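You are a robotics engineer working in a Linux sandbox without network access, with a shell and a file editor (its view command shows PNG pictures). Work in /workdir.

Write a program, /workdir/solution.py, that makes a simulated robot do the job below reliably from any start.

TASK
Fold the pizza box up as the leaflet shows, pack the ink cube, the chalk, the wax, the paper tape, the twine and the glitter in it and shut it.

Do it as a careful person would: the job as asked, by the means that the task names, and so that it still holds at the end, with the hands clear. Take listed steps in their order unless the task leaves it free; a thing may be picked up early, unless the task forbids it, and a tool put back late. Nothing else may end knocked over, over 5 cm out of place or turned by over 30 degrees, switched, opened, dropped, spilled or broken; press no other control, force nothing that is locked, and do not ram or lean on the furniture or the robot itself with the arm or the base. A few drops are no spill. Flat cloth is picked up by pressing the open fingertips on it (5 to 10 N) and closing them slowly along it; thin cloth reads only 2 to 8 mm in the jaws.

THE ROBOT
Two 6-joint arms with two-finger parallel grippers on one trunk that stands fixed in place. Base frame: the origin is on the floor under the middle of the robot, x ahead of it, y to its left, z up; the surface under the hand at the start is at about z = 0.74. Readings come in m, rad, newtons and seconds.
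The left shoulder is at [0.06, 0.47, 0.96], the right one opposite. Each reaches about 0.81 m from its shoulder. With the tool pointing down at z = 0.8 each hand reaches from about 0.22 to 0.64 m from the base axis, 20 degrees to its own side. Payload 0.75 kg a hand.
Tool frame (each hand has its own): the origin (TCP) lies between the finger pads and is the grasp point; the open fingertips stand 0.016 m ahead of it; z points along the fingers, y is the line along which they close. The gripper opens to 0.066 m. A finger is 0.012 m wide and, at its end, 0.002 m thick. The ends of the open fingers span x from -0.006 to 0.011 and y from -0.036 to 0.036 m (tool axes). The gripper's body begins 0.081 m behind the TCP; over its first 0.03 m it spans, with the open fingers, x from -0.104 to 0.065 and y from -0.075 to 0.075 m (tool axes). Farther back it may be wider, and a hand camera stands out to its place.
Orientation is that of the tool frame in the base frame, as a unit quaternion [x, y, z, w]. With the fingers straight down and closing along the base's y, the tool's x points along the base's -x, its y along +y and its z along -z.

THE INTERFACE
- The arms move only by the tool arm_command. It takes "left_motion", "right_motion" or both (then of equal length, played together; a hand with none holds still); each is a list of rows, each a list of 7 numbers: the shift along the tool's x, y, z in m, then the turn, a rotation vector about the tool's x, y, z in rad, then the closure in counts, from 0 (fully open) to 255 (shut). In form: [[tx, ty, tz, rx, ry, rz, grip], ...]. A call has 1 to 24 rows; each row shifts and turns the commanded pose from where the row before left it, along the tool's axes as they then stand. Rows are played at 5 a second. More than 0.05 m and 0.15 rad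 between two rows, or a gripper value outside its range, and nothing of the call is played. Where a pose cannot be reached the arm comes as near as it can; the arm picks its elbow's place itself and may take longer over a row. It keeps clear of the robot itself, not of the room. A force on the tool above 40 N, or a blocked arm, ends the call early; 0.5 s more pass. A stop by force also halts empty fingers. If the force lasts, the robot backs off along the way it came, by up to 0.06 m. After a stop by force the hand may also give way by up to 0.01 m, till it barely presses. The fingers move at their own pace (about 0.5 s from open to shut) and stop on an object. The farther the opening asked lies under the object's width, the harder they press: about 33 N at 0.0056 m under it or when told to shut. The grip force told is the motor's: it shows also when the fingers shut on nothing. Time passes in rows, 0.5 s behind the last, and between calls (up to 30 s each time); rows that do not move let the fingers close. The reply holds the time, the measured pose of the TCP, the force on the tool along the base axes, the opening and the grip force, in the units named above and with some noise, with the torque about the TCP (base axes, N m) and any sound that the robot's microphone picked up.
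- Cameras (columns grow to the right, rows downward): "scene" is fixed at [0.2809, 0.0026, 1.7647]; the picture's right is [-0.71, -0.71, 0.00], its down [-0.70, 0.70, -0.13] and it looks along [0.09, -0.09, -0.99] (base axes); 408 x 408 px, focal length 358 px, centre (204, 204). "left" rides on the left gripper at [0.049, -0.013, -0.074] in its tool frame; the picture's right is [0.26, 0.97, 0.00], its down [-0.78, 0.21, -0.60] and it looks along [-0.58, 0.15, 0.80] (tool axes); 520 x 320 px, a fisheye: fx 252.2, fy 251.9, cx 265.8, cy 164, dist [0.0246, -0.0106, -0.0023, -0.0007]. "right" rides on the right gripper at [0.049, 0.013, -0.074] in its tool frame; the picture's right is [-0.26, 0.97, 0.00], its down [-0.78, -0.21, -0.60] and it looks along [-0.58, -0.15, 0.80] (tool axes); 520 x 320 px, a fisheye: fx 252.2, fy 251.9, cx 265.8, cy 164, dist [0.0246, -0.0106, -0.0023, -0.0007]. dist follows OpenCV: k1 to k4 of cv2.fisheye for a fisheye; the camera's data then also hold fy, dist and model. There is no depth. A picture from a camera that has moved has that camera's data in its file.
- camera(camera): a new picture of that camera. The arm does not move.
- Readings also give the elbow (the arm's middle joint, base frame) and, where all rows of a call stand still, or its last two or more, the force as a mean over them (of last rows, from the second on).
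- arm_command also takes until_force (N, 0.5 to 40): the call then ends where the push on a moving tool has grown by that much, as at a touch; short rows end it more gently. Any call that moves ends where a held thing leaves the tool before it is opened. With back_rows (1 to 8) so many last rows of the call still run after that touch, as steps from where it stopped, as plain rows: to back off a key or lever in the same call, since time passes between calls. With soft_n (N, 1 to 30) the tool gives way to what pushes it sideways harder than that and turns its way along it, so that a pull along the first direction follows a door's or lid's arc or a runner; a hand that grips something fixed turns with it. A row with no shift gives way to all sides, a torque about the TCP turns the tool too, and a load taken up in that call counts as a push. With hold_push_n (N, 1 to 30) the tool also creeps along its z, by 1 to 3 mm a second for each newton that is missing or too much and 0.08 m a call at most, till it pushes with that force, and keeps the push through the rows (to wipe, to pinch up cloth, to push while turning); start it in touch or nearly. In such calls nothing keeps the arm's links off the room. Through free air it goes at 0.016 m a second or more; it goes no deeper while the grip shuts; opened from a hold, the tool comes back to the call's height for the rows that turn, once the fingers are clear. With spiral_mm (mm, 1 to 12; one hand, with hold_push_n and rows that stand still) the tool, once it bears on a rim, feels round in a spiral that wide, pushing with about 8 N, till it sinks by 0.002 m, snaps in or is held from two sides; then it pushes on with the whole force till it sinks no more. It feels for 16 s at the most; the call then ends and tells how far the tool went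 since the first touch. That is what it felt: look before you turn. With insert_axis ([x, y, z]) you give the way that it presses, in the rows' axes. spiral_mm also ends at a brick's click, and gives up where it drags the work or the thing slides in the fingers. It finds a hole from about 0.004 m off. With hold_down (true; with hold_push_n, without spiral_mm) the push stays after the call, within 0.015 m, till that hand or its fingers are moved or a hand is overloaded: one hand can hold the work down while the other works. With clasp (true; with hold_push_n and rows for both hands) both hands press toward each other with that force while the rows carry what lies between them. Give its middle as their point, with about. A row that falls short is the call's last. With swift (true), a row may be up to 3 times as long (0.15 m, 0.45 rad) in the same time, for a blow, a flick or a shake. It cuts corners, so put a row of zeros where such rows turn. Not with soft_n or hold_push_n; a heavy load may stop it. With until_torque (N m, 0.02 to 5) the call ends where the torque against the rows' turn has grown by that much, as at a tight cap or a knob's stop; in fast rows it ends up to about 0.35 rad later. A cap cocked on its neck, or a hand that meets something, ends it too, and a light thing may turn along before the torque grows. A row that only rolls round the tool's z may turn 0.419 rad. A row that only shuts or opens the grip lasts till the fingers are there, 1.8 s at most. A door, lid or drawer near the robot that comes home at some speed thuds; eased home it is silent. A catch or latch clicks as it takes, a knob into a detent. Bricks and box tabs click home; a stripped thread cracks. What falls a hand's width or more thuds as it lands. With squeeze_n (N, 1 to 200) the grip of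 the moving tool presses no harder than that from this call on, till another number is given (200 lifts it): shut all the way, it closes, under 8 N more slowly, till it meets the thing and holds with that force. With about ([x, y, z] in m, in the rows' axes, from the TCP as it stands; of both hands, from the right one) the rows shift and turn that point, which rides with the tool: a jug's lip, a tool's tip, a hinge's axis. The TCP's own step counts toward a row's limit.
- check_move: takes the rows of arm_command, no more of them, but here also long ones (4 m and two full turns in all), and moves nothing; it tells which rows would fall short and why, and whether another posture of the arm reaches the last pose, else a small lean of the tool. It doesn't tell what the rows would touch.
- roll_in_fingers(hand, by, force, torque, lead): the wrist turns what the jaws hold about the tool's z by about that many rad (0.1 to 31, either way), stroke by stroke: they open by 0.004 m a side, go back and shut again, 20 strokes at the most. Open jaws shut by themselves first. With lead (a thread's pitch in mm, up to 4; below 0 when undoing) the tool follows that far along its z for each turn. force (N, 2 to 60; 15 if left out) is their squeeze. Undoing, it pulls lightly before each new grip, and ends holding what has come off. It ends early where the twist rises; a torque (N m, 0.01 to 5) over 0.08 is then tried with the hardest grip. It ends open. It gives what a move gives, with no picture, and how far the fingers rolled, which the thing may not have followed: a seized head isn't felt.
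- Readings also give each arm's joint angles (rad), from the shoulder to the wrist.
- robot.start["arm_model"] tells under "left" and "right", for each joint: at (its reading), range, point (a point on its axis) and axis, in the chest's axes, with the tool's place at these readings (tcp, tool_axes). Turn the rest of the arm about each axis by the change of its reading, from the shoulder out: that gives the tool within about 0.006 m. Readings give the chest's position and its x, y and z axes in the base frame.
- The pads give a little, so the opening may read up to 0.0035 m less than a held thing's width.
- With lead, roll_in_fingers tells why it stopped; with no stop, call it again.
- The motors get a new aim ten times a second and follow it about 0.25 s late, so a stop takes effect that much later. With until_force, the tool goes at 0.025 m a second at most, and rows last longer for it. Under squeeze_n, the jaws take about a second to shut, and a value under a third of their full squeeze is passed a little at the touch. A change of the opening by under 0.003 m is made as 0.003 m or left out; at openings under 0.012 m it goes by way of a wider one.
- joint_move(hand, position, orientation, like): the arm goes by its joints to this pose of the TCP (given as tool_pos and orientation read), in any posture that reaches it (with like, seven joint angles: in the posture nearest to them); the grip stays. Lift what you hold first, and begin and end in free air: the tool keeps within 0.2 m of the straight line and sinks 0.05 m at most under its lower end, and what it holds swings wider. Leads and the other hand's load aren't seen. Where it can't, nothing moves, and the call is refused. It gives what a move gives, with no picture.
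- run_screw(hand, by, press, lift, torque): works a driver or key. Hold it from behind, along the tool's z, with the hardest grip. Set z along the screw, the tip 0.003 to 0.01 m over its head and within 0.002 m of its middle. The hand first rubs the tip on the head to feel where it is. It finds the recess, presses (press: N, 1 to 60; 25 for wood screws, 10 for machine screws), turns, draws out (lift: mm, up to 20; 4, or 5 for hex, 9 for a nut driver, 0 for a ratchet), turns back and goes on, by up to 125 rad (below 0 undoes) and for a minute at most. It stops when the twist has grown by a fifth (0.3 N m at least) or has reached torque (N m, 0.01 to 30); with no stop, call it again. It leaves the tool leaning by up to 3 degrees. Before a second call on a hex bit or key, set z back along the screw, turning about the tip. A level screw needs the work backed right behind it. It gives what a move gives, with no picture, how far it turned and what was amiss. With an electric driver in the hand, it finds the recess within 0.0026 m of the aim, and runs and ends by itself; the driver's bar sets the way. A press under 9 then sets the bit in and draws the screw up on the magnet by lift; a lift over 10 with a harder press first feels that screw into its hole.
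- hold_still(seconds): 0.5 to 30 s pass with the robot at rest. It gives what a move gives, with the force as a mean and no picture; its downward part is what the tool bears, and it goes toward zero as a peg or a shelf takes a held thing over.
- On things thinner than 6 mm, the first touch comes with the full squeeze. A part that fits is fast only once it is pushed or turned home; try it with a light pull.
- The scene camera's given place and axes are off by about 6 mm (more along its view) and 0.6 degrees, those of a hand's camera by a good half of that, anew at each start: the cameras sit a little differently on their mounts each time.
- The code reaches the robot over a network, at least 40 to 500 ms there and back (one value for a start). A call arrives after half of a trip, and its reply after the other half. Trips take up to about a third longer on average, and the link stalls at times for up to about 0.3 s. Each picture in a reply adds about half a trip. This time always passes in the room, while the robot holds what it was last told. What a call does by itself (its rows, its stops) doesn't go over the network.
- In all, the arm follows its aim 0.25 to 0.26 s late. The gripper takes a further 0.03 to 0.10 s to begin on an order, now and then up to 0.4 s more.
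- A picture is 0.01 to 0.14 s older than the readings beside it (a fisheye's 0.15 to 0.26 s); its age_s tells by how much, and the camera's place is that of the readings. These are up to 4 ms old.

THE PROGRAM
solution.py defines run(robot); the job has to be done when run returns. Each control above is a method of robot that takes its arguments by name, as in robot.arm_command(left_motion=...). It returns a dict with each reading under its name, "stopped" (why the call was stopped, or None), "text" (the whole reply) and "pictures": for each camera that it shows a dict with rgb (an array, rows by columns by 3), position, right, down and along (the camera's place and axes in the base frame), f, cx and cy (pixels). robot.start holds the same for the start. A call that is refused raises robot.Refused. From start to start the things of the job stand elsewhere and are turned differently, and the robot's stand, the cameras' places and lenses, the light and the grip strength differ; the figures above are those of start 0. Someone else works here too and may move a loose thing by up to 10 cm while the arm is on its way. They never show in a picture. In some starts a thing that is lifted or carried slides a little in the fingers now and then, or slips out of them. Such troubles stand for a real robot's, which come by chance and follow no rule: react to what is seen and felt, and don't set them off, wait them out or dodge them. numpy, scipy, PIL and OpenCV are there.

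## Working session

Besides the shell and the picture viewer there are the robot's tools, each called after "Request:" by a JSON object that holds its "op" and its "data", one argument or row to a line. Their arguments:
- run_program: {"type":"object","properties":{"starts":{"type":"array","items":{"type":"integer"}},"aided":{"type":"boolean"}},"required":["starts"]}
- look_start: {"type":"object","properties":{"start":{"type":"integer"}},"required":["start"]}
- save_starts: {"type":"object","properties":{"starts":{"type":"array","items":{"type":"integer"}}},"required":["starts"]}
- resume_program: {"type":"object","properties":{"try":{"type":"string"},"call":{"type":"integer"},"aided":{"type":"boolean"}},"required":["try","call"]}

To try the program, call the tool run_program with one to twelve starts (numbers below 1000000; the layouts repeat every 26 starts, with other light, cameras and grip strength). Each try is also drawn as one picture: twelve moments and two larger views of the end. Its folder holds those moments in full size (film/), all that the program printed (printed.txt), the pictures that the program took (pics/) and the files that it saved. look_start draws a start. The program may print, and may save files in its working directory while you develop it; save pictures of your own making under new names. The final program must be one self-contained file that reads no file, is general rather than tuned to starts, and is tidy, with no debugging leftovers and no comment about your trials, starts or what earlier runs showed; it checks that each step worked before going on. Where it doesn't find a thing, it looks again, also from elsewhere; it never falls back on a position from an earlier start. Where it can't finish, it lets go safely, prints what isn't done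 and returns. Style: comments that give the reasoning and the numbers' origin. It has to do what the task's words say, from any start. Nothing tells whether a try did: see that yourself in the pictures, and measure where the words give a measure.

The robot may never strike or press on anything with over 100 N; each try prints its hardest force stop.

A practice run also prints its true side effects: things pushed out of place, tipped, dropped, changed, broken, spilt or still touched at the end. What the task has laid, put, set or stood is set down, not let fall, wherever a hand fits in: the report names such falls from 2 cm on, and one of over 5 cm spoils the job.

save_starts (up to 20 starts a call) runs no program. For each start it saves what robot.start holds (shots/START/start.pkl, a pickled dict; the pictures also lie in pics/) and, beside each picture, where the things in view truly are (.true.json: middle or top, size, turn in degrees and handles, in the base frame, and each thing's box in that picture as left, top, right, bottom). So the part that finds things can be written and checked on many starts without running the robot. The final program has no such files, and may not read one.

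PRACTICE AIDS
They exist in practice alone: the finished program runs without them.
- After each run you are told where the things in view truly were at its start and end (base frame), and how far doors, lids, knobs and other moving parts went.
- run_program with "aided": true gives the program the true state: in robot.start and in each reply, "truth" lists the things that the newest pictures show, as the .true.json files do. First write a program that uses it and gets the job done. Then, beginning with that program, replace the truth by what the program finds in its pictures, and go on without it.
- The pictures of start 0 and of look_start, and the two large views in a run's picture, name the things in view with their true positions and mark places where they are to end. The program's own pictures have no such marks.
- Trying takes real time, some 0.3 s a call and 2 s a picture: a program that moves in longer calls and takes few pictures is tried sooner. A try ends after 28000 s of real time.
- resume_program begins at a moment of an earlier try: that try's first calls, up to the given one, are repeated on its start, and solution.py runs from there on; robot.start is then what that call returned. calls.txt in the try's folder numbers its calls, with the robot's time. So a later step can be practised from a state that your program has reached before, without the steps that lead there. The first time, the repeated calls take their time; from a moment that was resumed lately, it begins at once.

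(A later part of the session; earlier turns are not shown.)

```bash
cd /workdir && cat src/80_fold.py src/85_pack.py src/90_run.py
```

```text
# ---------------------------------------------------------------- folding

KEPT = 0.57                              # the share of its greatest bend that a crease keeps, as measured
FRONT = carried_by("front")
# The states in which the front wall and the lid come to rest. Others would look much the same from above.
RAISED = states({"front": range(0, 61, 4), "top": range(0, 31, 6), "inner": [2]})
UNROLLED = states({"front": range(46, 59, 4), "top": range(20, 61, 8), "inner": range(0, 71, 10)})
ROLLED = [dict.fromkeys(FRONT, 89)]
UNSHUT = states({"back": range(35, 66, 5), "lid": range(0, 67, 6), "flap": [66]})
SHUT = states({"back": (84, 89), "lid": range(80, 97, 4), "flap": [88]})


class Folder(Planner):
    """The steps of the leaflet. Each crease is bent well past its place, kept there for two seconds and eased back."""

    def __init__(self, robot):
        super().__init__(robot)
        self.more = dict.fromkeys(CREASES, 0.0)          # degrees to bend further where a crease has kept too little

    def catch_edge(self, stroke):
        """Press a fingertip against the cut edge of a flap that lies flat."""
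        box = self.box
        beside = stroke.on_edge(box, 0, off=0.004)
        down = line(stroke.arm.goal, raised(beside, 0.008), 0.02) + line(raised(beside, 0.008), beside, 0.003)
        across = [beside] * 2 + [stroke.on_edge(box, 0, off=0.002)] + [stroke.on_edge(box, 0, f) for f in (0, 3, 6, 8)]
        across += [stroke.on_edge(box, 2, f) for f in np.linspace(10, stroke.grip, 3)]
        # The fingertip bears on the table with 4 N till it has the edge, so that it cannot ride over the card.
        self.push(stroke.arm, down + [aim._replace(push=aim.push - 4 * UP) for aim in across])

    def lift_edge(self, stroke):
        """Lift a flat flap by its cut edge and lay it down again. Tells how far it got. Each aim starts from where the
        finger truly is: one that ran ahead would make the soft arm ease its push on the edge."""
        arm, box, lift = stroke.arm, self.box, 0.0
        self.catch_edge(stroke)
        angle, run_on = stroke.lifted(box, arm.now)
        for _ in range(20):
            if angle >= stroke.LIFT or run_on > 0.012:       # by so much the edge has slipped off the pad
                break
            self.push(arm, [stroke.on_edge(box, angle + 3, stroke.grip, -run_on, lift)] * 2)
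            rise, run_on = stroke.lifted(box, arm.now)
            angle, lift = rise, np.clip(lift + 0.7 * (angle + 3 - rise), 0, 18)
        if run_on > 0.012:
            self.push(arm, [Aim(arm.now.p + UP * 0.005, arm.goal.R, OPEN)])
            angle = 0
        else:
            back = zip(np.linspace(angle, 10, 4), np.linspace(1, 0.3, 4) * stroke.grip)
            self.push(arm, [stroke.on_edge(box, a, f, -run_on) for a, f in back] + [stroke.on_edge(box, 10, off=0.004)])
        self.hands.move(arm, raised(stroke.on_edge(box, 0, off=0.004), 0.04), rest=1)
        self.estimate.loosen(0.006, 4)
        return angle

    def bend_flap(self, stroke):
        """Push a flap that stands off the table over, and ease it back."""
        arm, box, end = stroke.arm, self.box, stroke.end
        start = box.angles[stroke.name]
        angles = np.r_[np.arange(start, 45, 3), np.arange(max(45, start), end - 15, 5)]
        forces = np.interp(angles, [20, 60, 90], [14, 9, 7]) * (WALL / stroke.length) ** 0.5
        ramp = [stroke.behind(box, start, f) for f in np.linspace(0, forces[0], 4)[:-1]]
        self.push(arm, line(arm.goal, stroke.behind(box, start, off=0.005), 0.006) + ramp
                  + [stroke.behind(box, a, f) for a, f in zip(angles, forces)])
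        asked, got = angles[-1], stroke.bent(box, arm.now)
        for _ in range(4):
            if got < end - 3:
                more = np.linspace(asked, asked + min(20, end - got), 4)[1:]
                self.push(arm, [stroke.behind(box, a, 7) for a in more])
                asked, got = more[-1], stroke.bent(box, arm.now)
        self.hands.wait(2)
        rest = KEPT * got - 8
        back = [stroke.behind(box, a, f) for a, f in zip(np.linspace(got, rest, 8), np.linspace(4, 0, 8))]
        clear = stroke.behind(box, rest, off=0.004)
        self.push(arm, back + [clear] + line(clear, raised(clear, 0.038)))
        self.hands.move(arm, arm.goal._replace(width=OPEN), rest=2)
        self.estimate.loosen(0.006, 3)

    def fold_flap(self, name, arms, stations, wanted):
        """Bend a side, a wing or the lid's flap so that it comes to rest at about the wanted angle."""
        stroke = self.get_ready(FlapStroke.options(arms, name, wanted / KEPT + self.more[name], stations)).stroke
        if self.box.angles[name] < 6:
            lifted = self.lift_edge(stroke)
            self.estimate.expect({name: 0.6 * max(0, lifted - 11)}, 2)     # the first 11 degrees are elastic
            if lifted < 17:
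                raise Failed("its edge slipped off the finger")
            self.look(stroke.arm)
        self.bend_flap(stroke)
        self.estimate.expect(dict.fromkeys(carried_by(name)[1:], -6), 6)   # a side's ears rub on the card under them
        self.measure(states({name: range(0, 130, 4)}), stroke.arm)
        short = wanted - self.box.angles[name]
        self.more[name] += np.clip(short, 0, 5) / KEPT if short < 20 else 0     # with more the finger had slipped

    def fold_ear(self, name, arm):
        hands = self.hands
        stroke = self.get_ready(EarStroke.options([arm], name, 86 / KEPT + self.more[name])).stroke
        box = self.box
        start = box.angles[name]
        hands.follow({arm: line(arm.goal, stroke.aim(box, start, 0.04), 0.015) + [stroke.aim(box, start)]}, rest=4, squeeze_n=10)
        if arm.opening < 0.0005:
            raise Failed("the fingers missed it")
        hands.follow({arm: [stroke.aim(box, a) for a in np.linspace(start, stroke.end, 24)]})
        hands.wait(2)
        back, last = [stroke.aim(box, a) for a in np.linspace(stroke.end, 95, 9)], stroke.last(box)
        hands.follow({arm: back + line(back[-1], last, 0.003) + [last._replace(width=0.03)]}, rest=2)
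        hands.move(arm, raised(arm.goal, 0.04), raised(arm.goal._replace(width=OPEN), 0.05), rest=1, squeeze_n=200)
        self.estimate.expect({stroke.side: 83}, 4)
        self.estimate.loosen(0.003, 2)
        self.measure(states({name: range(-10, 130, 5)}), arm)
        self.more[name] = 8 * (40 < self.box.angles[name] < 80)

    def raise_front(self):
        stroke = self.get_ready(FrontStroke.options(self.arms, "front", 88, (0, -15, 15))).stroke
        arm, paths = stroke.arm, [(stroke.RAISE, (42, 32, 20))]
        if self.box.angles["front"] + self.box.angles["top"] < 20:
            paths.insert(0, (stroke.BREAK, (2, 28, 7)))
            if self.lift_edge(stroke) < 17:
                raise Failed("its edge slipped off the finger")
            self.estimate.expect({"front": 2, "top": 2}, 2)
            self.look(arm)
        box = self.box
        for path, rest in paths:
            ramp = [stroke.against(box, *path[0, :3], path[0, 3] * share) for share in (0, 0.3, 0.6)]
            over = sum(stages(partial(stroke.against, box), path, 7), [])
            self.push(arm, line(arm.goal, stroke.against(box, *path[0, :3], off=0.006), 0.006) + ramp + over)
            self.hands.wait(2)
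            back = [stroke.against(box, *node) for node in np.linspace(path[-1], (*rest, 0), 10)]
            self.push(arm, back + [stroke.against(box, *rest, off=0.006)])
        self.hands.move(arm, raised(arm.goal._replace(width=OPEN), 0.05), rest=1)
        self.estimate.loosen(0.006, 3)
        self.measure(RAISED, arm)

    def roll_front(self):
        """Roll the wall's top and the inner wall over, and press the tabs home."""
        hands, plan = self.hands, self.get_ready(RollStroke.options(self.arms))
        stroke, arm, box = plan.stroke, plan.stroke.arm, self.box
        path, hands.heard = np.vstack([stroke.start(box), stroke.PATH]), ""
        hands.move(arm, stroke.aim(box, *path[0], off=0.016), step=0.015)
        for aims in stages(partial(stroke.aim, box), path, 8):
            hands.rub(self.braced(arm, aims))
        self.rock(stroke, box)
        self.estimate.expect(dict(zip(FRONT, stroke.SHUT)), 1)
        self.let_go()
        self.latch(hands.other(arm), plan.box.carry(plan.helps[1], box))
        hands.move(arm, raised(arm.goal, 0.04), raised(arm.goal._replace(width=OPEN), 0.06), rest=1)
        if self.clicked():                                   # the doubled wall traps the front ears, and they the sides
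            self.estimate.expect(dict.fromkeys(["side+", "side-", "front ear+", "front ear-"], 89), 2)
        self.estimate.loosen(0.005, 3)
        self.measure(ROLLED + UNROLLED, arm)

    def rock(self, stroke, box):
        """Pinch the inner wall against the front wall, till the tabs have passed over the floor to their slots."""
        hands, arm, (first, last) = self.hands, stroke.arm, stroke.ROCK
        for _ in range(4):
            wide = stroke.pinch(box, *first)._replace(width=first[2] + 0.005)
            hands.rub({arm: line(arm.goal, wide, 0.004)}, squeeze_n=200)
            if arm.now.p[2] - wide.p[2] > 0.012:
                raise Failed("the inner wall has caught on the ears")
            hands.rub({arm: [stroke.pinch(box, *first)._replace(width=0.0)]}, rest=2)
            for lean, depth, _ in np.linspace(first, last, 6)[1:]:
                hands.rub({arm: [stroke.pinch(box, lean, depth, arm.opening)._replace(width=0.0)]}, rest=1)
            hands.wait(1)
            if arm.opening < stroke.PASSED:
                hands.rub({arm: [stroke.pinch(box, *last)._replace(width=0.0)]}, rest=2, squeeze_n=9)
                return
        raise Failed("its tabs do not get to their slots")

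    def clicked(self):
        return "click" in self.hands.heard

    def latch(self, arm, aims):
        """Press the ridge of the wall that the other hand pinches, which drives the tabs into their slots."""
        hands, pincher, way = self.hands, self.hands.other(arm), unit(aims[1].push)
        self.travel(arm, aims[0])
        self.press(arm, aims[1]._replace(push=14 * way))
        force = 14
        with suppress(Failed):
            # The reading includes the joints' friction, and the robot stops at 40 N of it.
            while not self.clicked() and arm.force[2] < 35 and force < RollStroke.LATCH + 6:
                force += np.clip((36 - arm.force[2]) / 3, 1.5, 5)
                hands.rub({arm: [staying(force * way)]}, rest=2)
        # Without the friction of the pinch the same push seats the tabs fully.
        hands.rub({pincher: [pincher.goal._replace(width=0.02)]}, rest=2, squeeze_n=200)
        with suppress(Failed):
            hands.follow({arm: [staying(np.clip(force, 24, RollStroke.LATCH) * way)] * 2}, rest=4)
        hands.follow({arm: [arm.goal] + through([arm.goal, raised(arm.goal, 0.012), raised(backed(arm.goal, 0.04), 0.025)], 0.01)})

    def raise_back(self):
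        hands, stroke = self.hands, self.get_ready(BackStroke.options(self.arms, 95)).stroke
        arm, box = stroke.arm, self.box
        start = box.angles["back"]
        hands.follow({arm: line(arm.goal, stroke.aim(box, start, 0.03), 0.015) + [stroke.aim(box, start)]}, rest=4, squeeze_n=10)
        if arm.opening < 0.0005:
            raise Failed("the fingers missed the wing")
        hands.follow({arm: [stroke.aim(box, a) for a in np.linspace(start, stroke.end, 32)]})
        hands.wait(2)
        hands.follow({arm: [stroke.aim(box, a) for a in np.linspace(stroke.end, 50, 12)] + [stroke.aim(box, 50, 0.03)]}, rest=2)
        hands.move(arm, backed(arm.goal, 0.04), backed(arm.goal._replace(width=OPEN), 0.06), rest=1, squeeze_n=200)
        self.estimate.expect({"lid": 0}, 3)
        self.estimate.unsettle(["wing" + arm.mark, "back ear+", "back ear-"], 3)
        self.estimate.loosen(0.005, 3)
        self.measure(states({"back": range(0, 70, 2)}), arm)

    def lid_strokes(self):
        return LidStroke.options(self.arms, "back", 90, (0, -20, 20))

    def lower_lid(self, stroke, hold):
        """Stand the back wall up and bend the lid down till its flap is about to pass over the front wall."""
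        hands, arm, other, box = self.hands, stroke.arm, self.hands.other(stroke.arm), self.box
        self.park(arm)
        self.travel(other, hold[0])
        self.look(other)
        self.press(other, box.carry(hold, self.box)[1])
        self.arrive(arm, stroke.outline(self.box)[0])
        box = self.box
        start = box.angles["back"], box.angles["lid"]
        hands.move(arm, stroke.aim(box, *start, off=0.015), step=0.015)
        hands.move(arm, stroke.aim(box, *start), step=0.005)
        nodes = np.r_[np.linspace(start, (90, start[1]), 9)[1:], np.linspace((90, start[1]), (90, 45), 17)[1:]]
        hands.follow({arm: [stroke.aim(box, *node, 2) for node in nodes]})
        lifted = raised(other.goal, 0.004)
        hands.follow({other: [other.goal, lifted] + line(lifted, backed(other.goal, 0.08))})
        hands.follow({arm: [stroke.aim(box, 90, a, 2) for a in np.linspace(45, stroke.LOWERED, 9)[1:]]}, rest=1)
        self.estimate.expect({"back": 89, "lid": stroke.LOWERED}, 3)
        self.estimate.loosen(0.006, 2)
        self.look(arm)

    def tuck_lid(self):
        hands, plan = self.hands, self.arrange(self.lid_strokes())
        stroke, arm, other = plan.stroke, plan.stroke.arm, hands.other(plan.stroke.arm)
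        self.lower_lid(stroke, plan.box.carry(plan.helps[0], self.box))
        box, ahead = self.box, self.box.axes[:, 0]
        hands.move(arm, stroke.jig(box, *stroke.TUCK[0]), step=0.004)
        above, clear, stop = plan.box.carry(plan.helps[1], box)
        self.travel(other, above)
        hands.follow({other: line(above, clear, 0.015) + line(clear, stop, 0.003)})
        for aims in stages(partial(stroke.jig, box), stroke.TUCK, 4):
            hands.rub({arm: aims, other: [stop._replace(push=-max(0, aim.push @ ahead) * ahead) for aim in aims]})
        # A flap that has missed the way in stands on the front wall and keeps the lid from following.
        if arm.now.p[2] - arm.goal.p[2] < 0.005:
            hands.rub({arm: [stroke.on_lid(box, *stroke.CLOSE[0])]}, rest=2)
            for aims in stages(partial(stroke.on_lid, box), stroke.CLOSE, 4):
                hands.rub({arm: aims})
            hands.wait(2)
        hands.move(other, clear, raised(clear, 0.08))
        self.park(other)
        self.leave_lid(arm)

    def press_lid(self):
        """Press a lid home whose flap is in."""
        box, best = self.box, (NO_ROOM, None)
        for arm in self.arms:
            spots = [(abs(y) / 300, "lid", 205, y) for y in (0, -30, 30)]
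            total, aims = roomiest(arm, holds(box.bent({"back": 89, "lid": 92}), arm, spots, 10), self.clutter(), best[0])
            best = (total, arm, aims) if aims else best
        if best[1] is None:
            raise NoRoom("no hand reaches the lid")
        _, arm, (_, down) = best
        self.park(self.hands.other(arm))
        self.arrive(arm, raised(down._replace(width=OPEN), 0.07))
        down, = box.carry([down], self.box)
        self.hands.move(arm, raised(down, 0.03), rest=2)
        self.hands.move(arm, raised(down, 0.008), step=0.004)
        self.press(arm, down)
        self.hands.wait(2)
        self.leave_lid(arm)

    def leave_lid(self, arm):
        """A lid that has not stayed follows the finger up, so the hand rises till it is over the open lid's edge."""
        here = arm.goal
        self.hands.follow({arm: line(here, raised(here, 0.02), 0.004) + line(raised(here, 0.02), raised(here._replace(width=OPEN), 0.14))}, rest=2)
        self.estimate.loosen(0.005, 3)
        self.measure(SHUT + UNSHUT, arm)

    def flap_in(self):
        """Nothing else would keep the lid so far down."""
        return self.box.angles["back"] + self.box.angles["lid"] > 164

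    def shut_lid(self):
        self.let_go()
        if not self.flap_in():
            self.tuck_lid()
        if self.flap_in() and not self.is_shut():
            self.press_lid()

    def is_shut(self):
        return self.box.angles["back"] + self.box.angles["lid"] > 177


# ---------------------------------------------------------------- packing

# Six places on the floor (mm) that leave a finger's room between the things and to the walls.
SLOTS = list(product((-22, 34), (-50, 0, 50)))
Errand = namedtuple("Errand", "arm grasp via place slot")


def grasps(thing, seen):
    """Ways (price, aim) to take a thing by its sides. The tool leans only about the line of the jaws, so that the pads
    lie flat on it. The tips stay 3 mm over what it stands on, and the jaws leave it 4 mm a side."""
    if thing.width:
        jaws = [(seen.yaw + a, thing.width if a % 180 else thing.length) for a in range(0, 360, 90)]
    else:
        jaws = [(a, thing.length) for a in range(0, 360, 30)]
    options = []
    for (yaw, size), lean in product(jaws, (0, -15, 15, -30, 30)):
        R = about(toward(yaw), lean) @ attitude(0, 0, yaw - 90)
        depth = (thing.height / 2 - 3) * MM - TIP_HALF * abs(R[2, 0])
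        tip = seen.foot + UP * thing.height / 2 * MM - R[:, 2] * depth / R[2, 2]
        options.append((abs(lean) / 150 + (size - (thing.width or size)) / 40, Aim(tip, R, (size + 8) * MM)))
    return options


class Packer(Folder):

    SURE = 0.66                          # in a hand's picture true sightings score over 0.75, false ones under 0.62
    CARRY = 0.048                        # a thing's underside over the table: 7 mm over the side walls, and no more

    def on_ground(self, point):
        """The point on the table, a board or the box's floor that lies under this one."""
        on_board = any(cv2.pointPolygonTest(np.float32(corners[:, :2]), tuple(point[:2]), False) > 0 for corners in self.boards)
        in_box = depth_in("floor", self.box.local(point)) > 0
        return np.array([*point[:2], TABLE_Z + (CARD if in_box else BOARD[2] if on_board else 0)])

    def sight(self, view, colours, thing, near, radius):
        """Look for a thing around a point in a hand's picture, and tell whether it is there."""
        seen = find_thing(view, colours, thing, self.on_ground(near), radius)
        if self.on_ground(seen.foot)[2] != seen.foot[2]:
            seen = find_thing(view, colours, thing, self.on_ground(seen.foot), 0.03)
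        if seen.score > self.SURE:
            self.note(thing, seen)
        return seen.score > self.SURE

    def glance(self, arm):
        picture, colours = self.shoot(arm)
        return self.estimate.view(arm.name, picture), colours

    def seek(self, thing):
        """Find a thing from near by: where it was, in the box, on the boards, and all over the table."""
        table = [np.array([x, y, TABLE_Z]) for x in (0.28, 0.48) for y in (0.2, -0.2, 0.38, -0.38)]
        for place in [self.things[thing].foot, self.box.origin] + [corners.mean(0) for corners in self.boards] + table:
            arm = self.nearest_arm(place)
            with suppress(Failed):
                self.turn_to(arm, self.on_ground(place), 0.12)
                if self.sight(*self.glance(arm), thing, place, 0.16):
                    return
        raise Failed("it is not to be found")

    def free_slots(self, thing):
        taken = [self.box.local(seen.foot)[:2] for other, seen in self.things.items() if other is not thing]
        return [slot for slot in SLOTS if all(np.linalg.norm(place - slot) > 40 for place in taken)]

    def carried(self, grasp, via, place, foot):
        """The corners of the way on which a thing, taken where its underside is at `foot`, gets over its place."""
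        start = raised(grasp, TABLE_Z + self.CARRY - foot[2])
        end = raised(place, self.CARRY - CARD)
        return [start] + [Aim(np.r_[point[:2], end.p[2]], end.R, end.width) for point in via] + [end]

    def errands(self, thing, arm, grasp):
        """Ways (price, errand) to bring a thing from this grasp to a free place. Each arm fills its own side first."""
        box, seen = self.box, self.things[thing]
        beside = box.at(-10, np.copysign(135, box.local(seen.foot)[1]), 0)
        turns_tried = wrap(box.yaw - seen.yaw, 90) + np.arange(-135, 136, 15)
        for slot, degrees, via in product(self.free_slots(thing), turns_tried, ([], [beside])):
            R = about(UP, degrees)
            place = Aim(box.at(*slot, 3) + R @ (grasp.p - seen.foot), R @ grasp.R, grasp.width)
            askew = abs(wrap(seen.yaw + degrees - box.yaw, 90)) if thing.width else 0
            yield ((50 - slot[1] * arm.side) / 100 + abs(degrees) / 600 + askew / 100 + 0.1 * len(via),
                   Errand(arm, grasp, via, place, slot))

    def plan_errand(self, thing, arms):
        """The roomiest way to bring a thing into the box."""
        foot, best = self.things[thing].foot, (2 * NO_ROOM, None)
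        walls = [name for name in NAMES if name not in carried_by("back")]
        around = self.clutter(thing) + [Obstacle(self.box.standing(walls), 0.006, -0.001),
                                        Obstacle(self.box.standing(carried_by("back")), 0.025, 0.004)]

        def cost(errand, limit):
            way = through(self.carried(errand.grasp, errand.via, errand.place, foot), 0.04)
            return crowding(errand.arm, [errand.grasp] + way + [errand.place], around, limit)

        for arm in arms:
            for price, grasp in cheapest(grasps(thing, self.things[thing]),
                                         lambda aim, limit: crowding(arm, [raised(aim, 0.06), aim], around, limit), 10):
                for more, errand in cheapest(self.errands(thing, arm, grasp), cost, 1, min(NO_ROOM, best[0] - price)):
                    best = (price + more, errand)
        if best[1] is None:
            raise Failed("no hand can bring it into the box")
        return best[1]

    def hover(self, thing):
        """Bring a hand over a thing, till a last look finds it where the grasp was planned. Gives the errand."""
        for _ in range(5):
            planned, errand = self.things[thing], self.plan_errand(thing, self.arms)
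            self.park(self.hands.other(errand.arm))
            self.travel(errand.arm, backed(errand.grasp, 0.06)._replace(width=OPEN))
            if not self.sight(*self.glance(errand.arm), thing, planned.foot, 0.12):
                self.seek(thing)
                continue
            seen = self.things[thing]
            turned = wrap(seen.yaw - planned.yaw, 90 if thing.width == thing.length else 180)
            if np.linalg.norm(seen.foot - planned.foot) < 0.012 and abs(turned) < 12:
                R = about(UP, turned)
                return errand._replace(grasp=errand.grasp._replace(p=seen.foot + R @ (errand.grasp.p - planned.foot), R=R @ errand.grasp.R))
        raise Failed("it is never where it was just seen")

    def pick(self, thing, errand):
        hands, arm, grasp = self.hands, errand.arm, errand.grasp
        others = self.obstacles(self.box, but=thing)
        _, (wide,) = roomiest(arm, [(-more * 10, [grasp._replace(width=grasp.width + more)]) for more in (0.02, 0.01, 0)], others, np.inf)
        hands.follow({arm: through([arm.goal, backed(wide, 0.025)], 0.012) + line(backed(wide, 0.025), wide, 0.005)}, rest=1)
        if arm.now.p[2] - wide.p[2] > 0.008:
            raise Failed("a finger has landed on it")
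        hands.follow({arm: [grasp._replace(width=0.0)]}, rest=5, squeeze_n=12)       # N; the things weigh a few grams
        if abs(arm.opening + 0.009 - grasp.width) > 0.007:
            raise Failed("the fingers did not get it")

    def set_down(self, arm, place):
        """Lower what the hand holds till it stands, whether or not it has slid in the fingers, and let go."""
        touch = raised(place._replace(width=0.0), -0.002)
        self.hands.follow({arm: line(arm.goal, raised(touch, 0.012), 0.012) + line(raised(touch, 0.012), touch, 0.003)}, rest=1)
        self.hands.follow({arm: [touch._replace(width=arm.opening + 0.008)]}, rest=2)
        self.hands.move(arm, backed(arm.goal, 0.02), raised(backed(arm.goal, 0.02), 0.03), step=0.008, squeeze_n=200)
        self.hands.move(arm, raised(arm.goal._replace(width=OPEN), 0.01), rest=2)

    def pack(self, thing):
        self.let_go()
        hands, errand = self.hands, self.hover(thing)
        arm, box, seen = errand.arm, self.box, self.things[thing]
        self.pick(thing, errand)
        way = [aim._replace(width=0.0) for aim in self.carried(errand.grasp, errand.via, errand.place, seen.foot)]
        held = errand.grasp.p - seen.foot
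        try:
            hands.follow({arm: line(arm.goal, way[0], 0.01) + through(way, 0.02)}, rest=1)
            self.estimate.drift(arm)
            self.estimate.loosen(0.002, 1)
            if not self.look(arm):
                raise Failed("the box is not to be made out")
            self.set_down(arm, box.carry([errand.place], self.box)[0])
        except (Failed, hands.robot.Refused):
            if arm.opening > 0.01:
                self.set_down(arm, arm.now._replace(p=self.on_ground(arm.now.p) + UP * held[2]))
            raise
        finally:
            self.note(thing, seen._replace(foot=self.on_ground(arm.now.p), score=0))
        self.estimate.loosen(0.002, 1)
        self.look(arm)
        if not self.sight(*self.glance(arm), thing, self.box.at(*errand.slot, 3), 0.05):
            self.seek(thing)


# ---------------------------------------------------------------- the job

# What is to be done, how, the test of whether it is, and the creases to look for again after a mishap.
Step = namedtuple("Step", "what act done sought")


class Job(Packer):

    TRIES = 5

    def bent_to(self, least):
        return lambda: all(self.box.angles[name] >= degrees for name, degrees in least.items())

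    def flap_step(self, what, name, arms, stations, wanted, least):
        return Step(f"fold the {what} up", partial(self.fold_flap, name, arms, stations, wanted),
                    self.bent_to({name: least}), states({name: range(0, 130, 3)}))

    def ear_step(self, ear, arm):
        name, side = ear + arm.mark, "side" + arm.mark
        return Step(f"fold the {arm.name} {ear} in", partial(self.fold_ear, name, arm),
                    self.bent_to({name: 75, side: 72}), states({name: range(-12, 110, 8), side: range(60, 91, 6)}))

    def steps(self, arms):
        """The leaflet's steps, with the packing before the last; of each pair that of the first arm comes first."""
        anywhere, rolled = (0, -25, 25, -50, 50), self.bent_to({"front": 80, "top": 70, "inner": 70})
        return (
            [self.flap_step(arm.name + " side", "side" + arm.mark, [arm], anywhere, 84, 75) for arm in arms]
            + [self.ear_step(ear, arm) for arm in arms for ear in ("front ear", "back ear")]
            + [Step("raise the front wall", self.raise_front, self.bent_to({"front": 30}), RAISED),
               Step("roll the front wall over and lock it", self.roll_front, lambda: self.clicked() and rolled(), ROLLED + UNROLLED)]
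            # A wing that leans outward would land on the side wall. The flap is to press against the front wall.
            + [self.flap_step(arm.name + " wing", "wing" + arm.mark, [arm], (184, 164, 204), 95, 88) for arm in arms]
            + [self.flap_step("lid's flap", "flap", self.arms, anywhere, 64, 55),
               Step("raise the back wall", self.raise_back, self.bent_to({"back": 30}), states({"back": range(0, 70, 2)})),
               Step("make room for the lid", self.make_room, None, None)]
            + [Step(f"pack the {thing.name}", partial(self.pack, thing), partial(self.packed, thing), None) for thing in THINGS]
            + [Step("shut the lid", self.shut_lid, self.is_shut, SHUT + UNSHUT)])

    def make_room(self):
        """Where both hands can shut the box they can also fill it; and it is best slid while it is empty."""
        self.let_go()
        with suppress(NoRoom):
            self.arrange(self.lid_strokes())

    def get_bearings(self):
        for arm in self.arms:
            self.hands.jump(arm, self.home(arm))
        self.survey()
        self.calibrate()
        self.survey()

    def carry_out(self, step):
        """Do a step till it is seen to be done; after each mishap, with the hands withdrawn, look at everything anew."""
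        for count in range(self.TRIES):
            try:
                if count and step.sought:
                    self.measure(step.sought)
                elif count:
                    self.withdraw()
                    self.survey()
                if not (step.done and step.done()):
                    step.act()
                if not step.done or step.done():
                    return True
                print(f"{step.what}: not as it should be yet")
            except (Failed, self.hands.robot.Refused) as why:
                print(f"{step.what}: {why}")
        return False

    def do(self):
        """Gives the steps that are not done."""
        if not self.carry_out(Step("find the box and the things", self.get_bearings, None, None)):
            return self.steps(self.arms)
        # The side that is folded second has the first in the way of the holding hand, so the easier one comes first.
        steps = self.steps(sorted(self.arms, key=lambda arm: self.plan(self.box, FlapStroke.options([arm], "side" + arm.mark, 147, (0,))).total))
        while steps and self.carry_out(steps[0]):
            steps.pop(0)
        return steps


def run(robot):
    job = Job(robot)
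    left = job.do()
    job.withdraw()
    for arm in job.arms:
        with suppress(Failed, robot.Refused):
            job.park(arm)
    print("Not done: " + "; ".join(step.what for step in left) if left else "The box is folded, packed and shut.")
```

```bash
cd /workdir && cat src/60_strokes.py
```

```text
# ---------------------------------------------------------------- strokes

TIP_HALF = 5.2 * MM                  # half the width of a fingertip's edge
HOLD = 28.0                          # N; with less the push on an edge slides the box


def astride(crease, lean, sideways, flip):
    """Tool axes with one finger beyond the other as seen from the crease. The tips lean toward the crease by `lean`
    and along it by `sideways` degrees; `flip` (1 or -1) picks the side on which the camera rides."""
    y = flip * crease.out
    upright = np.array([np.cross(y, -crease.up), y, -crease.up]).T
    return about(crease.axis, -lean) @ about(crease.out, sideways) @ upright


def one_finger(crease, R, width, tip, outer=1, push=None):
    """The aim that puts the lowest part of the outer (1) or inner (-1) fingertip's pad at a point."""
    finger = R[:, 1] * np.sign(R[:, 1] @ crease.out) * outer * width / 2
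    corner = -R[:, 0] * TIP_HALF * np.clip(R[:, 0] @ crease.up / 0.1, -1, 1)
    return Aim(tip - finger - corner, R, width, push)


def holds(box, arm, spots, force=HOLD):
    """Ways (price, aims) to press a level panel down with the shut fingertips, at one of the spots (price, panel, x, y)."""
    options = []
    spots = [(price, box.on(panel, [x * MM, y * MM, 0]) + UP * CARD / 2) for price, panel, x, y in spots]
    away = bearing(spots[0][1] - arm.chain.shoulder)
    for lean, swerve, roll in product((15, 28, 42), (-35, 0, 35), (0, 90, -90, 180)):
        R = attitude(away + swerve, lean, away + swerve + roll)
        lowest = (finger_points(0.0) @ R.T)[:, 2].min()
        for price, spot in spots:
            aim = Aim(spot - UP * lowest, R, 0.0, -force * UP)
            options.append((price + abs(lean - 22) / 400 + abs(swerve) / 1000 + abs(roll) / 2000, [backed(aim, 0.06), aim]))
    return options


def on_flank(point, heading, lean, roll, inward, force):
    """Aims that press the flank of the shut fingers on the top of a wall. Fingertips would dig into the card."""
    R = attitude(heading, lean, heading + roll)
    flank = finger_points(0.0, 0.015, 2)[1::2] @ R.T
    aim = Aim(point - flank[np.argmin(flank @ (UP + 0.3 * inward))], R, 0.0, force * (0.15 * inward - UP))
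    return [raised(aim, 0.02), aim]


def stages(aim, nodes, count):
    """For each leg between rows of arguments to `aim`, so many aims along it."""
    return [[aim(*node) for node in np.linspace(a, b, count + 1)[1:]] for a, b in zip(nodes, nodes[1:])]


class Stroke:
    """A way for one hand to bend the crease `name` to the angle `end`, touching only the panels `touches`.
    outline(box) gives a few aims that span the room it needs, the first of them in free air."""

    def __init__(self, arm, name, end, station=0, sideways=0, flip=1, price=0.0):
        """`station` is the hand's place along the crease (mm); for `sideways` and `flip` see astride."""
        self.arm, self.name, self.end, self.touches = arm, name, end, carried_by(name)
        self.station, self.sideways, self.flip, self.price = station, sideways, flip, price

    @classmethod
    def options(cls, arms, name, end, stations):
        return [cls(arm, name, end, station, sideways, flip, abs(sideways) / 150 + abs(station - stations[0]) / 300)
                for arm, station, sideways, flip in product(arms, stations, (0, -15, 15, -30, 30), (1, -1))]

    def card(self, box):
        """Points of the card that stand off the table at some time of the stroke."""
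        bends = np.linspace(box.angles[self.name], self.end, 5)
        return np.vstack([box.standing()] + [box.bent({self.name: a}).standing(carried_by(self.name)) for a in bends])

    def helps(self, box, other):
        """For each job of the other hand: its options, the card that is in its way, the working hand's aims meanwhile."""
        spots = [spot for spot in self.hold_spots() if depth_in(spot[1], spot[2:]) >= 12]
        return [(holds(box, other, spots), self.card(box), self.outline(box))]


class FlapStroke(Stroke):
    """Raises a flap that lies on the table and bends it over, with the pad of one open finger. No fingertip gets under
    card that lies flat: the pad first lifts the cut edge by friction till the crease keeps a little of the bend."""

    LEAN = 6            # degrees; with 25 the edge slips off the pad
    LIFT = 22           # degrees; some 8 of them stay

    @property
    def length(self):
        """From the crease to the cut edge, in mm."""
        return WALL if self.name.startswith("side") else 31

    def hand(self, crease, degrees, tip, push):
        """The idle finger stays over the card; as the flap rises it can come in and make room for the other hand."""
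        width = np.interp(degrees, [40, 80], [OPEN, 0.024])
        return one_finger(crease, astride(crease, self.LEAN, self.sideways, self.flip), width, tip, push=push)

    @property
    def grip(self):
        """The push (N) on the cut edge that friction needs; a shorter flap is the stiffer lever."""
        return 18 * (WALL / self.length) ** 0.4

    def on_edge(self, box, degrees, force=0.0, off=0.0, lift=0.0):
        """The fingertip against the cut edge, or `off` metres clear of it, pushing toward the crease and lifting."""
        crease = Crease(box, self.name)
        way = crease.way(degrees)
        tip = crease.face(self.station, self.length, degrees) + off * way
        return self.hand(crease, degrees, tip, lift * crease.way(degrees + 90) - force * way)

    def behind(self, box, degrees, force=0.0, off=0.0):
        """The finger behind the flap. Its edge slides up the pad as it rises; past upright the tip pushes its face."""
        crease = Crease(box, self.name)
        edge = crease.face(self.station, self.length, degrees)
        depth = min((0.27 * self.length + abs(self.sideways) / 15 * (degrees > 55)) * MM, edge[2] - TABLE_Z)
        inward = crease.way(max(degrees, 90) + 90)
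        tip = edge - depth * crease.way(max(degrees, 90 - self.LEAN)) - off * inward
        return self.hand(crease, degrees, tip, force * inward)

    def tip(self, crease, now):
        return now.p - one_finger(crease, now.R, now.width, np.zeros(3)).p

    def bent(self, box, now):
        """The flap's angle by where the fingertip behind it has got to."""
        crease = Crease(box, self.name)
        return crease.angle(self.tip(crease, now))

    def lifted(self, box, now):
        """While lifting: the flap's angle by the fingertip's height, and how far (m) that has run on toward the crease."""
        crease = Crease(box, self.name)
        tip = self.tip(crease, now) - crease.origin
        angle = np.arcsin(np.clip((tip @ crease.up + 0.0005) / (self.length * MM), -1, 1))
        return np.degrees(angle), self.length * MM * np.cos(angle) - tip @ crease.out

    def hold_spots(self):
        """Off the line of the push the box would turn, and far from the crease it would tip."""
        parent, point, axis, _ = PANELS[self.name]
        along, inward = np.abs(axis), np.array([axis[1], -axis[0]])
        return [(abs(aside) / 80 + (deep - 70) / 200, parent, *(point + (self.station + aside) * along + deep * inward))
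                for aside in (0, -20, 20) for deep in (75, 95, 115)]

    def outline(self, box):
        start = self.behind(box, box.angles[self.name], off=0.004)
        return [raised(start, 0.04), start, self.on_edge(box, 5, self.grip)] + [self.behind(box, a) for a in np.linspace(45, self.end, 4)]


class EarStroke(Stroke):
    """Pinches an ear and turns it about its crease. A mere push would tip the limp side over instead, till the ear's
    corner digs into the floor."""

    RADIUS, HEIGHT = 35, 23              # mm of the fingertips from the ear's crease and from the side's

    def __init__(self, arm, name, end, upright, flip):
        """The side is kept at `upright` degrees meanwhile: the more it leans out, the farther the hand reaches."""
        super().__init__(arm, name, end, flip=flip, price=(86 - upright) / 40)
        self.upright, self.side, self.sign = upright, PANELS[name][0], 1 if name[-1] == "+" else -1
        self.touches = [name, self.side]

    @classmethod
    def options(cls, arms, name, end):
        return [cls(arm, name, end, upright, flip) for arm, upright, flip in product(arms, (86, 78, 70), (1, -1))]

    def aim(self, box, degrees, width=0.0, upright=None):
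        crease = Crease(box.bent({self.side: upright or self.upright}), self.name)
        y, z = self.flip * crease.way(degrees + 90), -self.sign * crease.along
        tip = crease.origin + (self.RADIUS * crease.way(degrees) - (HALF_Y + self.HEIGHT) * z) * MM
        return Aim(tip, np.array([np.cross(y, z), y, z]).T, width)

    def hold_spots(self):
        return [(abs(x) / 300 + y / 500, "floor", x, -self.sign * y) for x in (0, -25, 25) for y in (5, 35)]

    def outline(self, box):
        start = self.aim(box, box.angles[self.name], OPEN)
        return ([raised(start, 0.04), start._replace(width=0.04)] + [self.aim(box, a) for a in np.linspace(30, self.end, 5)]
                + [self.last(box)])

    def last(self, box):
        """A crease stays anywhere within some 8 degrees of its rest, so the side is left as upright as it will stay."""
        return self.aim(box, 90, upright=89)


class FrontStroke(FlapStroke):
    """Raises the front wall by the inner wall's edge. Of the three creases in a row the one that is bent furthest
    first gives for good. That has to be the wall top's, so the finger keeps low and pushes the edge inward."""

    LIFT, length = 25, 83
    # The front wall's angle, the bend above it, how far the tip is below the edge (mm), and the push (N).
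    BREAK = np.array([(2, 2, 4, 9), (8, 14, 4, 10), (12, 28, 4, 11), (12, 55, 7, 7.5)])
    # Then the finger takes a deeper hold and follows the wall's own arc. With a bend over 90 only the top would give.
    RAISE = np.array([(2, 35, 20, 4), (16, 58, 20, 5), (45, 60, 20, 5), (85, 60, 20, 5)])

    def against(self, box, wall, bend, depth, force=0.0, off=0.0):
        crease = Crease(box, "front")
        edge = Crease(box.bent({"front": wall}), "top").face(self.station, 44, bend)
        depth = min((depth + abs(self.sideways) / 15) * MM, edge[2] - TABLE_Z)
        inward = crease.way(max(wall + bend, 90) + 90)
        tip = edge - depth * crease.way(max(wall + bend, 90 - self.LEAN)) - off * inward
        width = np.interp(wall + bend, [40, 100], [OPEN, 0.036])
        return one_finger(crease, astride(crease, self.LEAN, self.sideways, self.flip), width, tip, push=force * inward)

    def outline(self, box):
        start = self.against(box, *self.BREAK[0, :3], off=0.006)
        return [raised(start, 0.04), start, self.on_edge(box, 5, self.grip)] + [self.against(box, *node) for node in self.RAISE[1:]]


class RollStroke(Stroke):
    """Rolls the wall top and the inner wall over. One fingertip bends them while the other comes down outside the
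    front wall, so that in the end the doubled wall stands between the pads. The other hand then presses its ridge."""

    # Angles of front wall, wall top and inner wall; the fingertip's distance from the inner wall's crease and the
    # outer pad's gap to the wall (mm); the push (N) across the inner wall.
    PATH = np.array([(86, 52, 10, 30, 12, 4),        # upright first, or the inner wall would drag the ears in
                     (89, 70, 15, 32, 10, 6),
                     (89, 85, 35, 33, 7, 7),         # the inner wall breaks over the ears and sweeps them back
                     (89, 88, 62, 33, 4, 4)])        # here the tabs come to stand on the floor
    # To pass on to their slots they have to lift the wall top. A plain pinch locks; so the hand rocks about the wall's
    # upper corner meanwhile, and the inner pad drags the inner wall up. Lean, depth of the tips (mm), opening (m):
    ROCK = np.array([(-15, 24, 0.031), (2, 24, 0.010)])
    PASSED = 0.013                                   # m between the pads; three layers of card read 0.008 to 0.010
    LATCH = 31                                       # N at the most; the tabs click at about 27
    SHUT = 90, 60, 120

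    @classmethod
    def options(cls, arms):
        strokes = [cls(arm, "front", 90, station * arm.side, sideways * arm.side, flip, abs(sideways - 15) / 100 + (55 - station) / 200)
                   for arm, station, sideways, flip in product(arms, (45, 55), (5, 15, 25), (1, -1))]
        for stroke in strokes:
            stroke.touches += ["front ear+", "front ear-"]
        return strokes

    def aim(self, box, wall, top, bend, radius, gap, force=0.0, off=0.0):
        crease, inner = Crease(box, "front"), Crease(box.bent({"front": wall, "top": top}), "inner")
        outward, total = inner.way(bend - 90), wall + top + bend
        # Leaning, the outer finger reaches lower than the inner one.
        R = astride(crease, np.interp(total, [100, 150, 200, 245], [5, 25, 25, 0]), self.sideways, self.flip)
        tip = inner.face(self.station, radius, bend) + (off + np.interp(total, [150, 200], [0.002, 0])) * outward
        # The outer pad meets the wall at its upper corner or with its tip.
        corner, jaws, normal = crease.face(self.station, WALL, wall) - tip, self.flip * R[:, 1], crease.way(wall - 90)
        width = max(corner @ jaws, corner @ normal / (jaws @ normal)) + gap * MM
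        width = np.clip(width * np.interp(total, [115, 145], [0, 1]), 0, OPEN)
        return one_finger(crease, R, width, tip, outer=-1, push=-force * outward)

    def pinch(self, box, lean, depth, opening):
        """The outer pad on the wall's upper corner."""
        crease = Crease(box, "front")
        R = astride(crease, lean, self.sideways, self.flip)
        return one_finger(crease, R, opening, crease.face(self.station, WALL, 90) - depth * MM * crease.way(90 - lean))

    def start(self, box):
        return *(box.angles[name] for name in carried_by("front")), *self.PATH[0, 3:5], 0

    def hold_spots(self):
        return [(abs(y - self.station) / 300 + x / 300, "floor", x, y) for x in (10, 35) for y in range(-60, 61, 30)]

    def helps(self, box, other):
        presses = [(y / 500 + (60 - lean) / 100 + abs(across - 50) / 300,
                    on_flank(box.at(-63, y * other.side, 45.5), box.yaw - (90 - across) * other.side, lean, roll, box.axes[:, 0], self.LATCH))
                   for y, lean, across, roll in product((20, 35, 50), (50, 55, 60), (35, 50, 65), (90, -90))]
        return super().helps(box, other) + [(presses, box.standing(carried_by("back")), [self.pinch(box, *self.ROCK[1])])]

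    def outline(self, box):
        start = self.aim(box, *self.start(box), off=0.016)
        return [raised(start, 0.04), start] + [self.aim(box, *node) for node in self.PATH[[0, 2]]] + [self.pinch(box, *node) for node in self.ROCK]


class BackStroke(Stroke):
    """Raises the back wall, with the lid in line with it, by pinching a wing. The wing turns between the pads."""

    HEIGHT, OVERLAP = 22, 9                        # mm: the pivot off the lid, and the tips beyond it

    @classmethod
    def options(cls, arms, end):
        return [cls(arm, "back", end, 160, lean, flip, lean / 200) for arm, lean, flip in product(arms, (0, 15, 30), (1, -1))]

    def aim(self, box, degrees, width=0.0):
        bent, wing = box.bent({"back": degrees}), "wing" + self.arm.mark
        crease = Crease(bent, wing)
        pivot = crease.origin + (self.station * crease.along + self.HEIGHT * crease.way(bent.angles[wing])) * MM
        R = astride(Crease(box.bent({"back": 0}), wing), 0, 0, self.flip)
        R = about(Crease(box, "back").axis, np.interp(degrees, [0, 90], [self.sideways, 44])) @ R
        return Aim(pivot + R[:, 2] * self.OVERLAP * MM, R, width)

    def hold_spots(self):
        return [(abs(x - 10) / 300 + y / 300, "floor", x, -self.arm.side * y) for x in (-20, 0, 20) for y in (25, 45)]

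    def outline(self, box):
        start = self.aim(box, box.angles["back"], 0.03)
        return [raised(start._replace(width=OPEN), 0.04), start] + [self.aim(box, a) for a in np.linspace(30, self.end, 4)]


class LidStroke(Stroke):
    """Pushes the lid shut from behind with the far finger, while the near one tucks the flap in. The other hand holds
    the box down by a side wall at first, and stands behind the back wall during the tuck."""

    LENGTH, DEPTH = 129, 25                        # mm: the lid, and the far fingertip below its edge
    BENT = 108                                     # degrees; from 100 on the flap's edge clears the inner wall
    JAWS = 57                                      # mm; opening them fully then frees the flap
    RADIUS = JAWS * np.tan(np.radians(BENT - 90)) - 2        # mm of the near fingertip below the flap's crease
    LOWERED, TUCKED = 66, 80                       # the lid's angles; at 75 the flap's edge is level with the wall top
    # The tuck, as arguments of jig: the near pad closes in and bends the flap, and the lid sinks.
    TUCK = np.array([(LOWERED, 34, 0, 1.5), (LOWERED, 16, 1.5, 1.5), (LOWERED, 6, 3, 1.5), (LOWERED, 0, 6, 1),
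                     (LOWERED + 2, 0, 12, 1), (74, 0, 12, 1.5), (TUCKED, 0, 12, 2.5), (TUCKED, 0, 3, 3)])
    # The rest, as arguments of on_lid. The hand rolls on the far fingertip: were that to slide, it would drag the box.
    CLOSE = np.array([(TUCKED, -8, 70, 3), (82, 0, 69, 4), (86, 6, 69, 5), (90, 10, 69, 7), (93, 10, 69, 11)])

    def aim(self, box, wall, bend, force=0.0, off=0.0):
        """The far fingertip on the lid. The hand leans more and more, which keeps the near one above the flap."""
        crease, total = Crease(box, "back"), wall + bend
        edge = Crease(box.bent({"back": wall}), "lid").face(self.station, self.LENGTH, bend)
        inward = crease.way(max(total, 90) + 90)
        tip = edge - self.DEPTH * MM * crease.way(max(total, 84)) - off * inward
        R = astride(crease, np.interp(total, [110, 145], [6, 22]), self.sideways, self.flip)
        return one_finger(crease, R, OPEN, tip, push=force * inward)

    def jig(self, box, bend, short=0.0, along=0.0, down=1.0):
        """The far fingertip on the lid and the near pad flat on the bent flap, or `short` mm before it. Once the pad
        touches the flap's root it sets the flap's angle, however hard it pushes along the lid (N)."""
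        crease, bent = Crease(box, "back"), box.bent({"back": 90, "lid": bend})
        forward = crease.way(90 + bend)
        near = Crease(bent, "flap").face(self.station, self.RADIUS, self.BENT) + short * MM * forward
        R = astride(crease, 180 - bend - self.BENT, self.sideways, self.flip)
        width = np.interp(short, [16, 34], [self.JAWS * MM, OPEN])
        return one_finger(crease, R, width, near, outer=-1, push=down * crease.way(180 + bend) - along * forward)

    def on_lid(self, box, bend, lean, radius, force):
        """The far fingertip on the lid, so many mm from its crease."""
        crease = Crease(box, "back")
        tip = Crease(box.bent({"back": 90}), "lid").face(self.station, radius, bend)
        return one_finger(crease, astride(crease, lean, self.sideways, self.flip), OPEN, tip, push=force * crease.way(180 + bend))

    def helps(self, box, other):
        inward, behind = -other.side * box.axes[:, 1], box.axes[:, 0]
        downs = [((60 - lean) / 100 + abs(swerve) / 300,
                  on_flank(box.at(-25, other.side * 85, 40.5), bearing(inward) + swerve, lean, roll, inward, 14))
                 for lean, swerve, roll in product((50, 55, 60), (-30, -15, 0, 15, 30), (90, -90))]
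        stops = []
        for lean, back in product((15, 30, 45), (0, 90, 180, 270)):
            R = attitude(bearing(inward), lean, box.yaw + back)
            fingers = finger_points(0.0, 0.04, 11) @ R.T
            nearest = (fingers[fingers[:, 2] < 0.019] @ behind).min()
            stop = Aim(box.at(70.5, self.station, 26) - nearest * behind, R, 0.0)
            clear = stop._replace(p=stop.p + 0.012 * behind)
            stops.append((lean / 300, [raised(clear, 0.04), clear, stop]))
        upright, outline = box.bent({"back": 90}), self.outline(box)
        return [(downs, np.vstack([upright.bent({"lid": a}).standing(self.touches) for a in (0, 15, 30, 45)]), outline[:5]),
                (stops, np.zeros((0, 3)), outline[5:])]

    def outline(self, box):
        start = self.aim(box, box.angles["back"], box.angles["lid"], off=0.015)
        return ([raised(start, 0.05), start] + [self.aim(box, 90, a) for a in (0, 22, 45, self.LOWERED)]
                + [self.jig(box, *self.TUCK[0]), self.jig(box, self.TUCKED), self.on_lid(box, *self.CLOSE[-1])])


def side_grips(box, arm):
    """Ways (price, aim) to pinch the side wall that is nearer to an arm."""
    crease, angle = Crease(box, "side" + arm.mark), box.angles["side" + arm.mark]
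    return [(abs(station) / 300 + abs(sideways) / 150,
             Aim(crease.origin + (station * crease.along + 24 * crease.way(angle)) * MM, astride(crease, 90 - angle, sideways, flip), 0.03))
            for station, sideways, flip in product((0, -30, 30), (0, -15, 15, -30, 30), (1, -1))]
```

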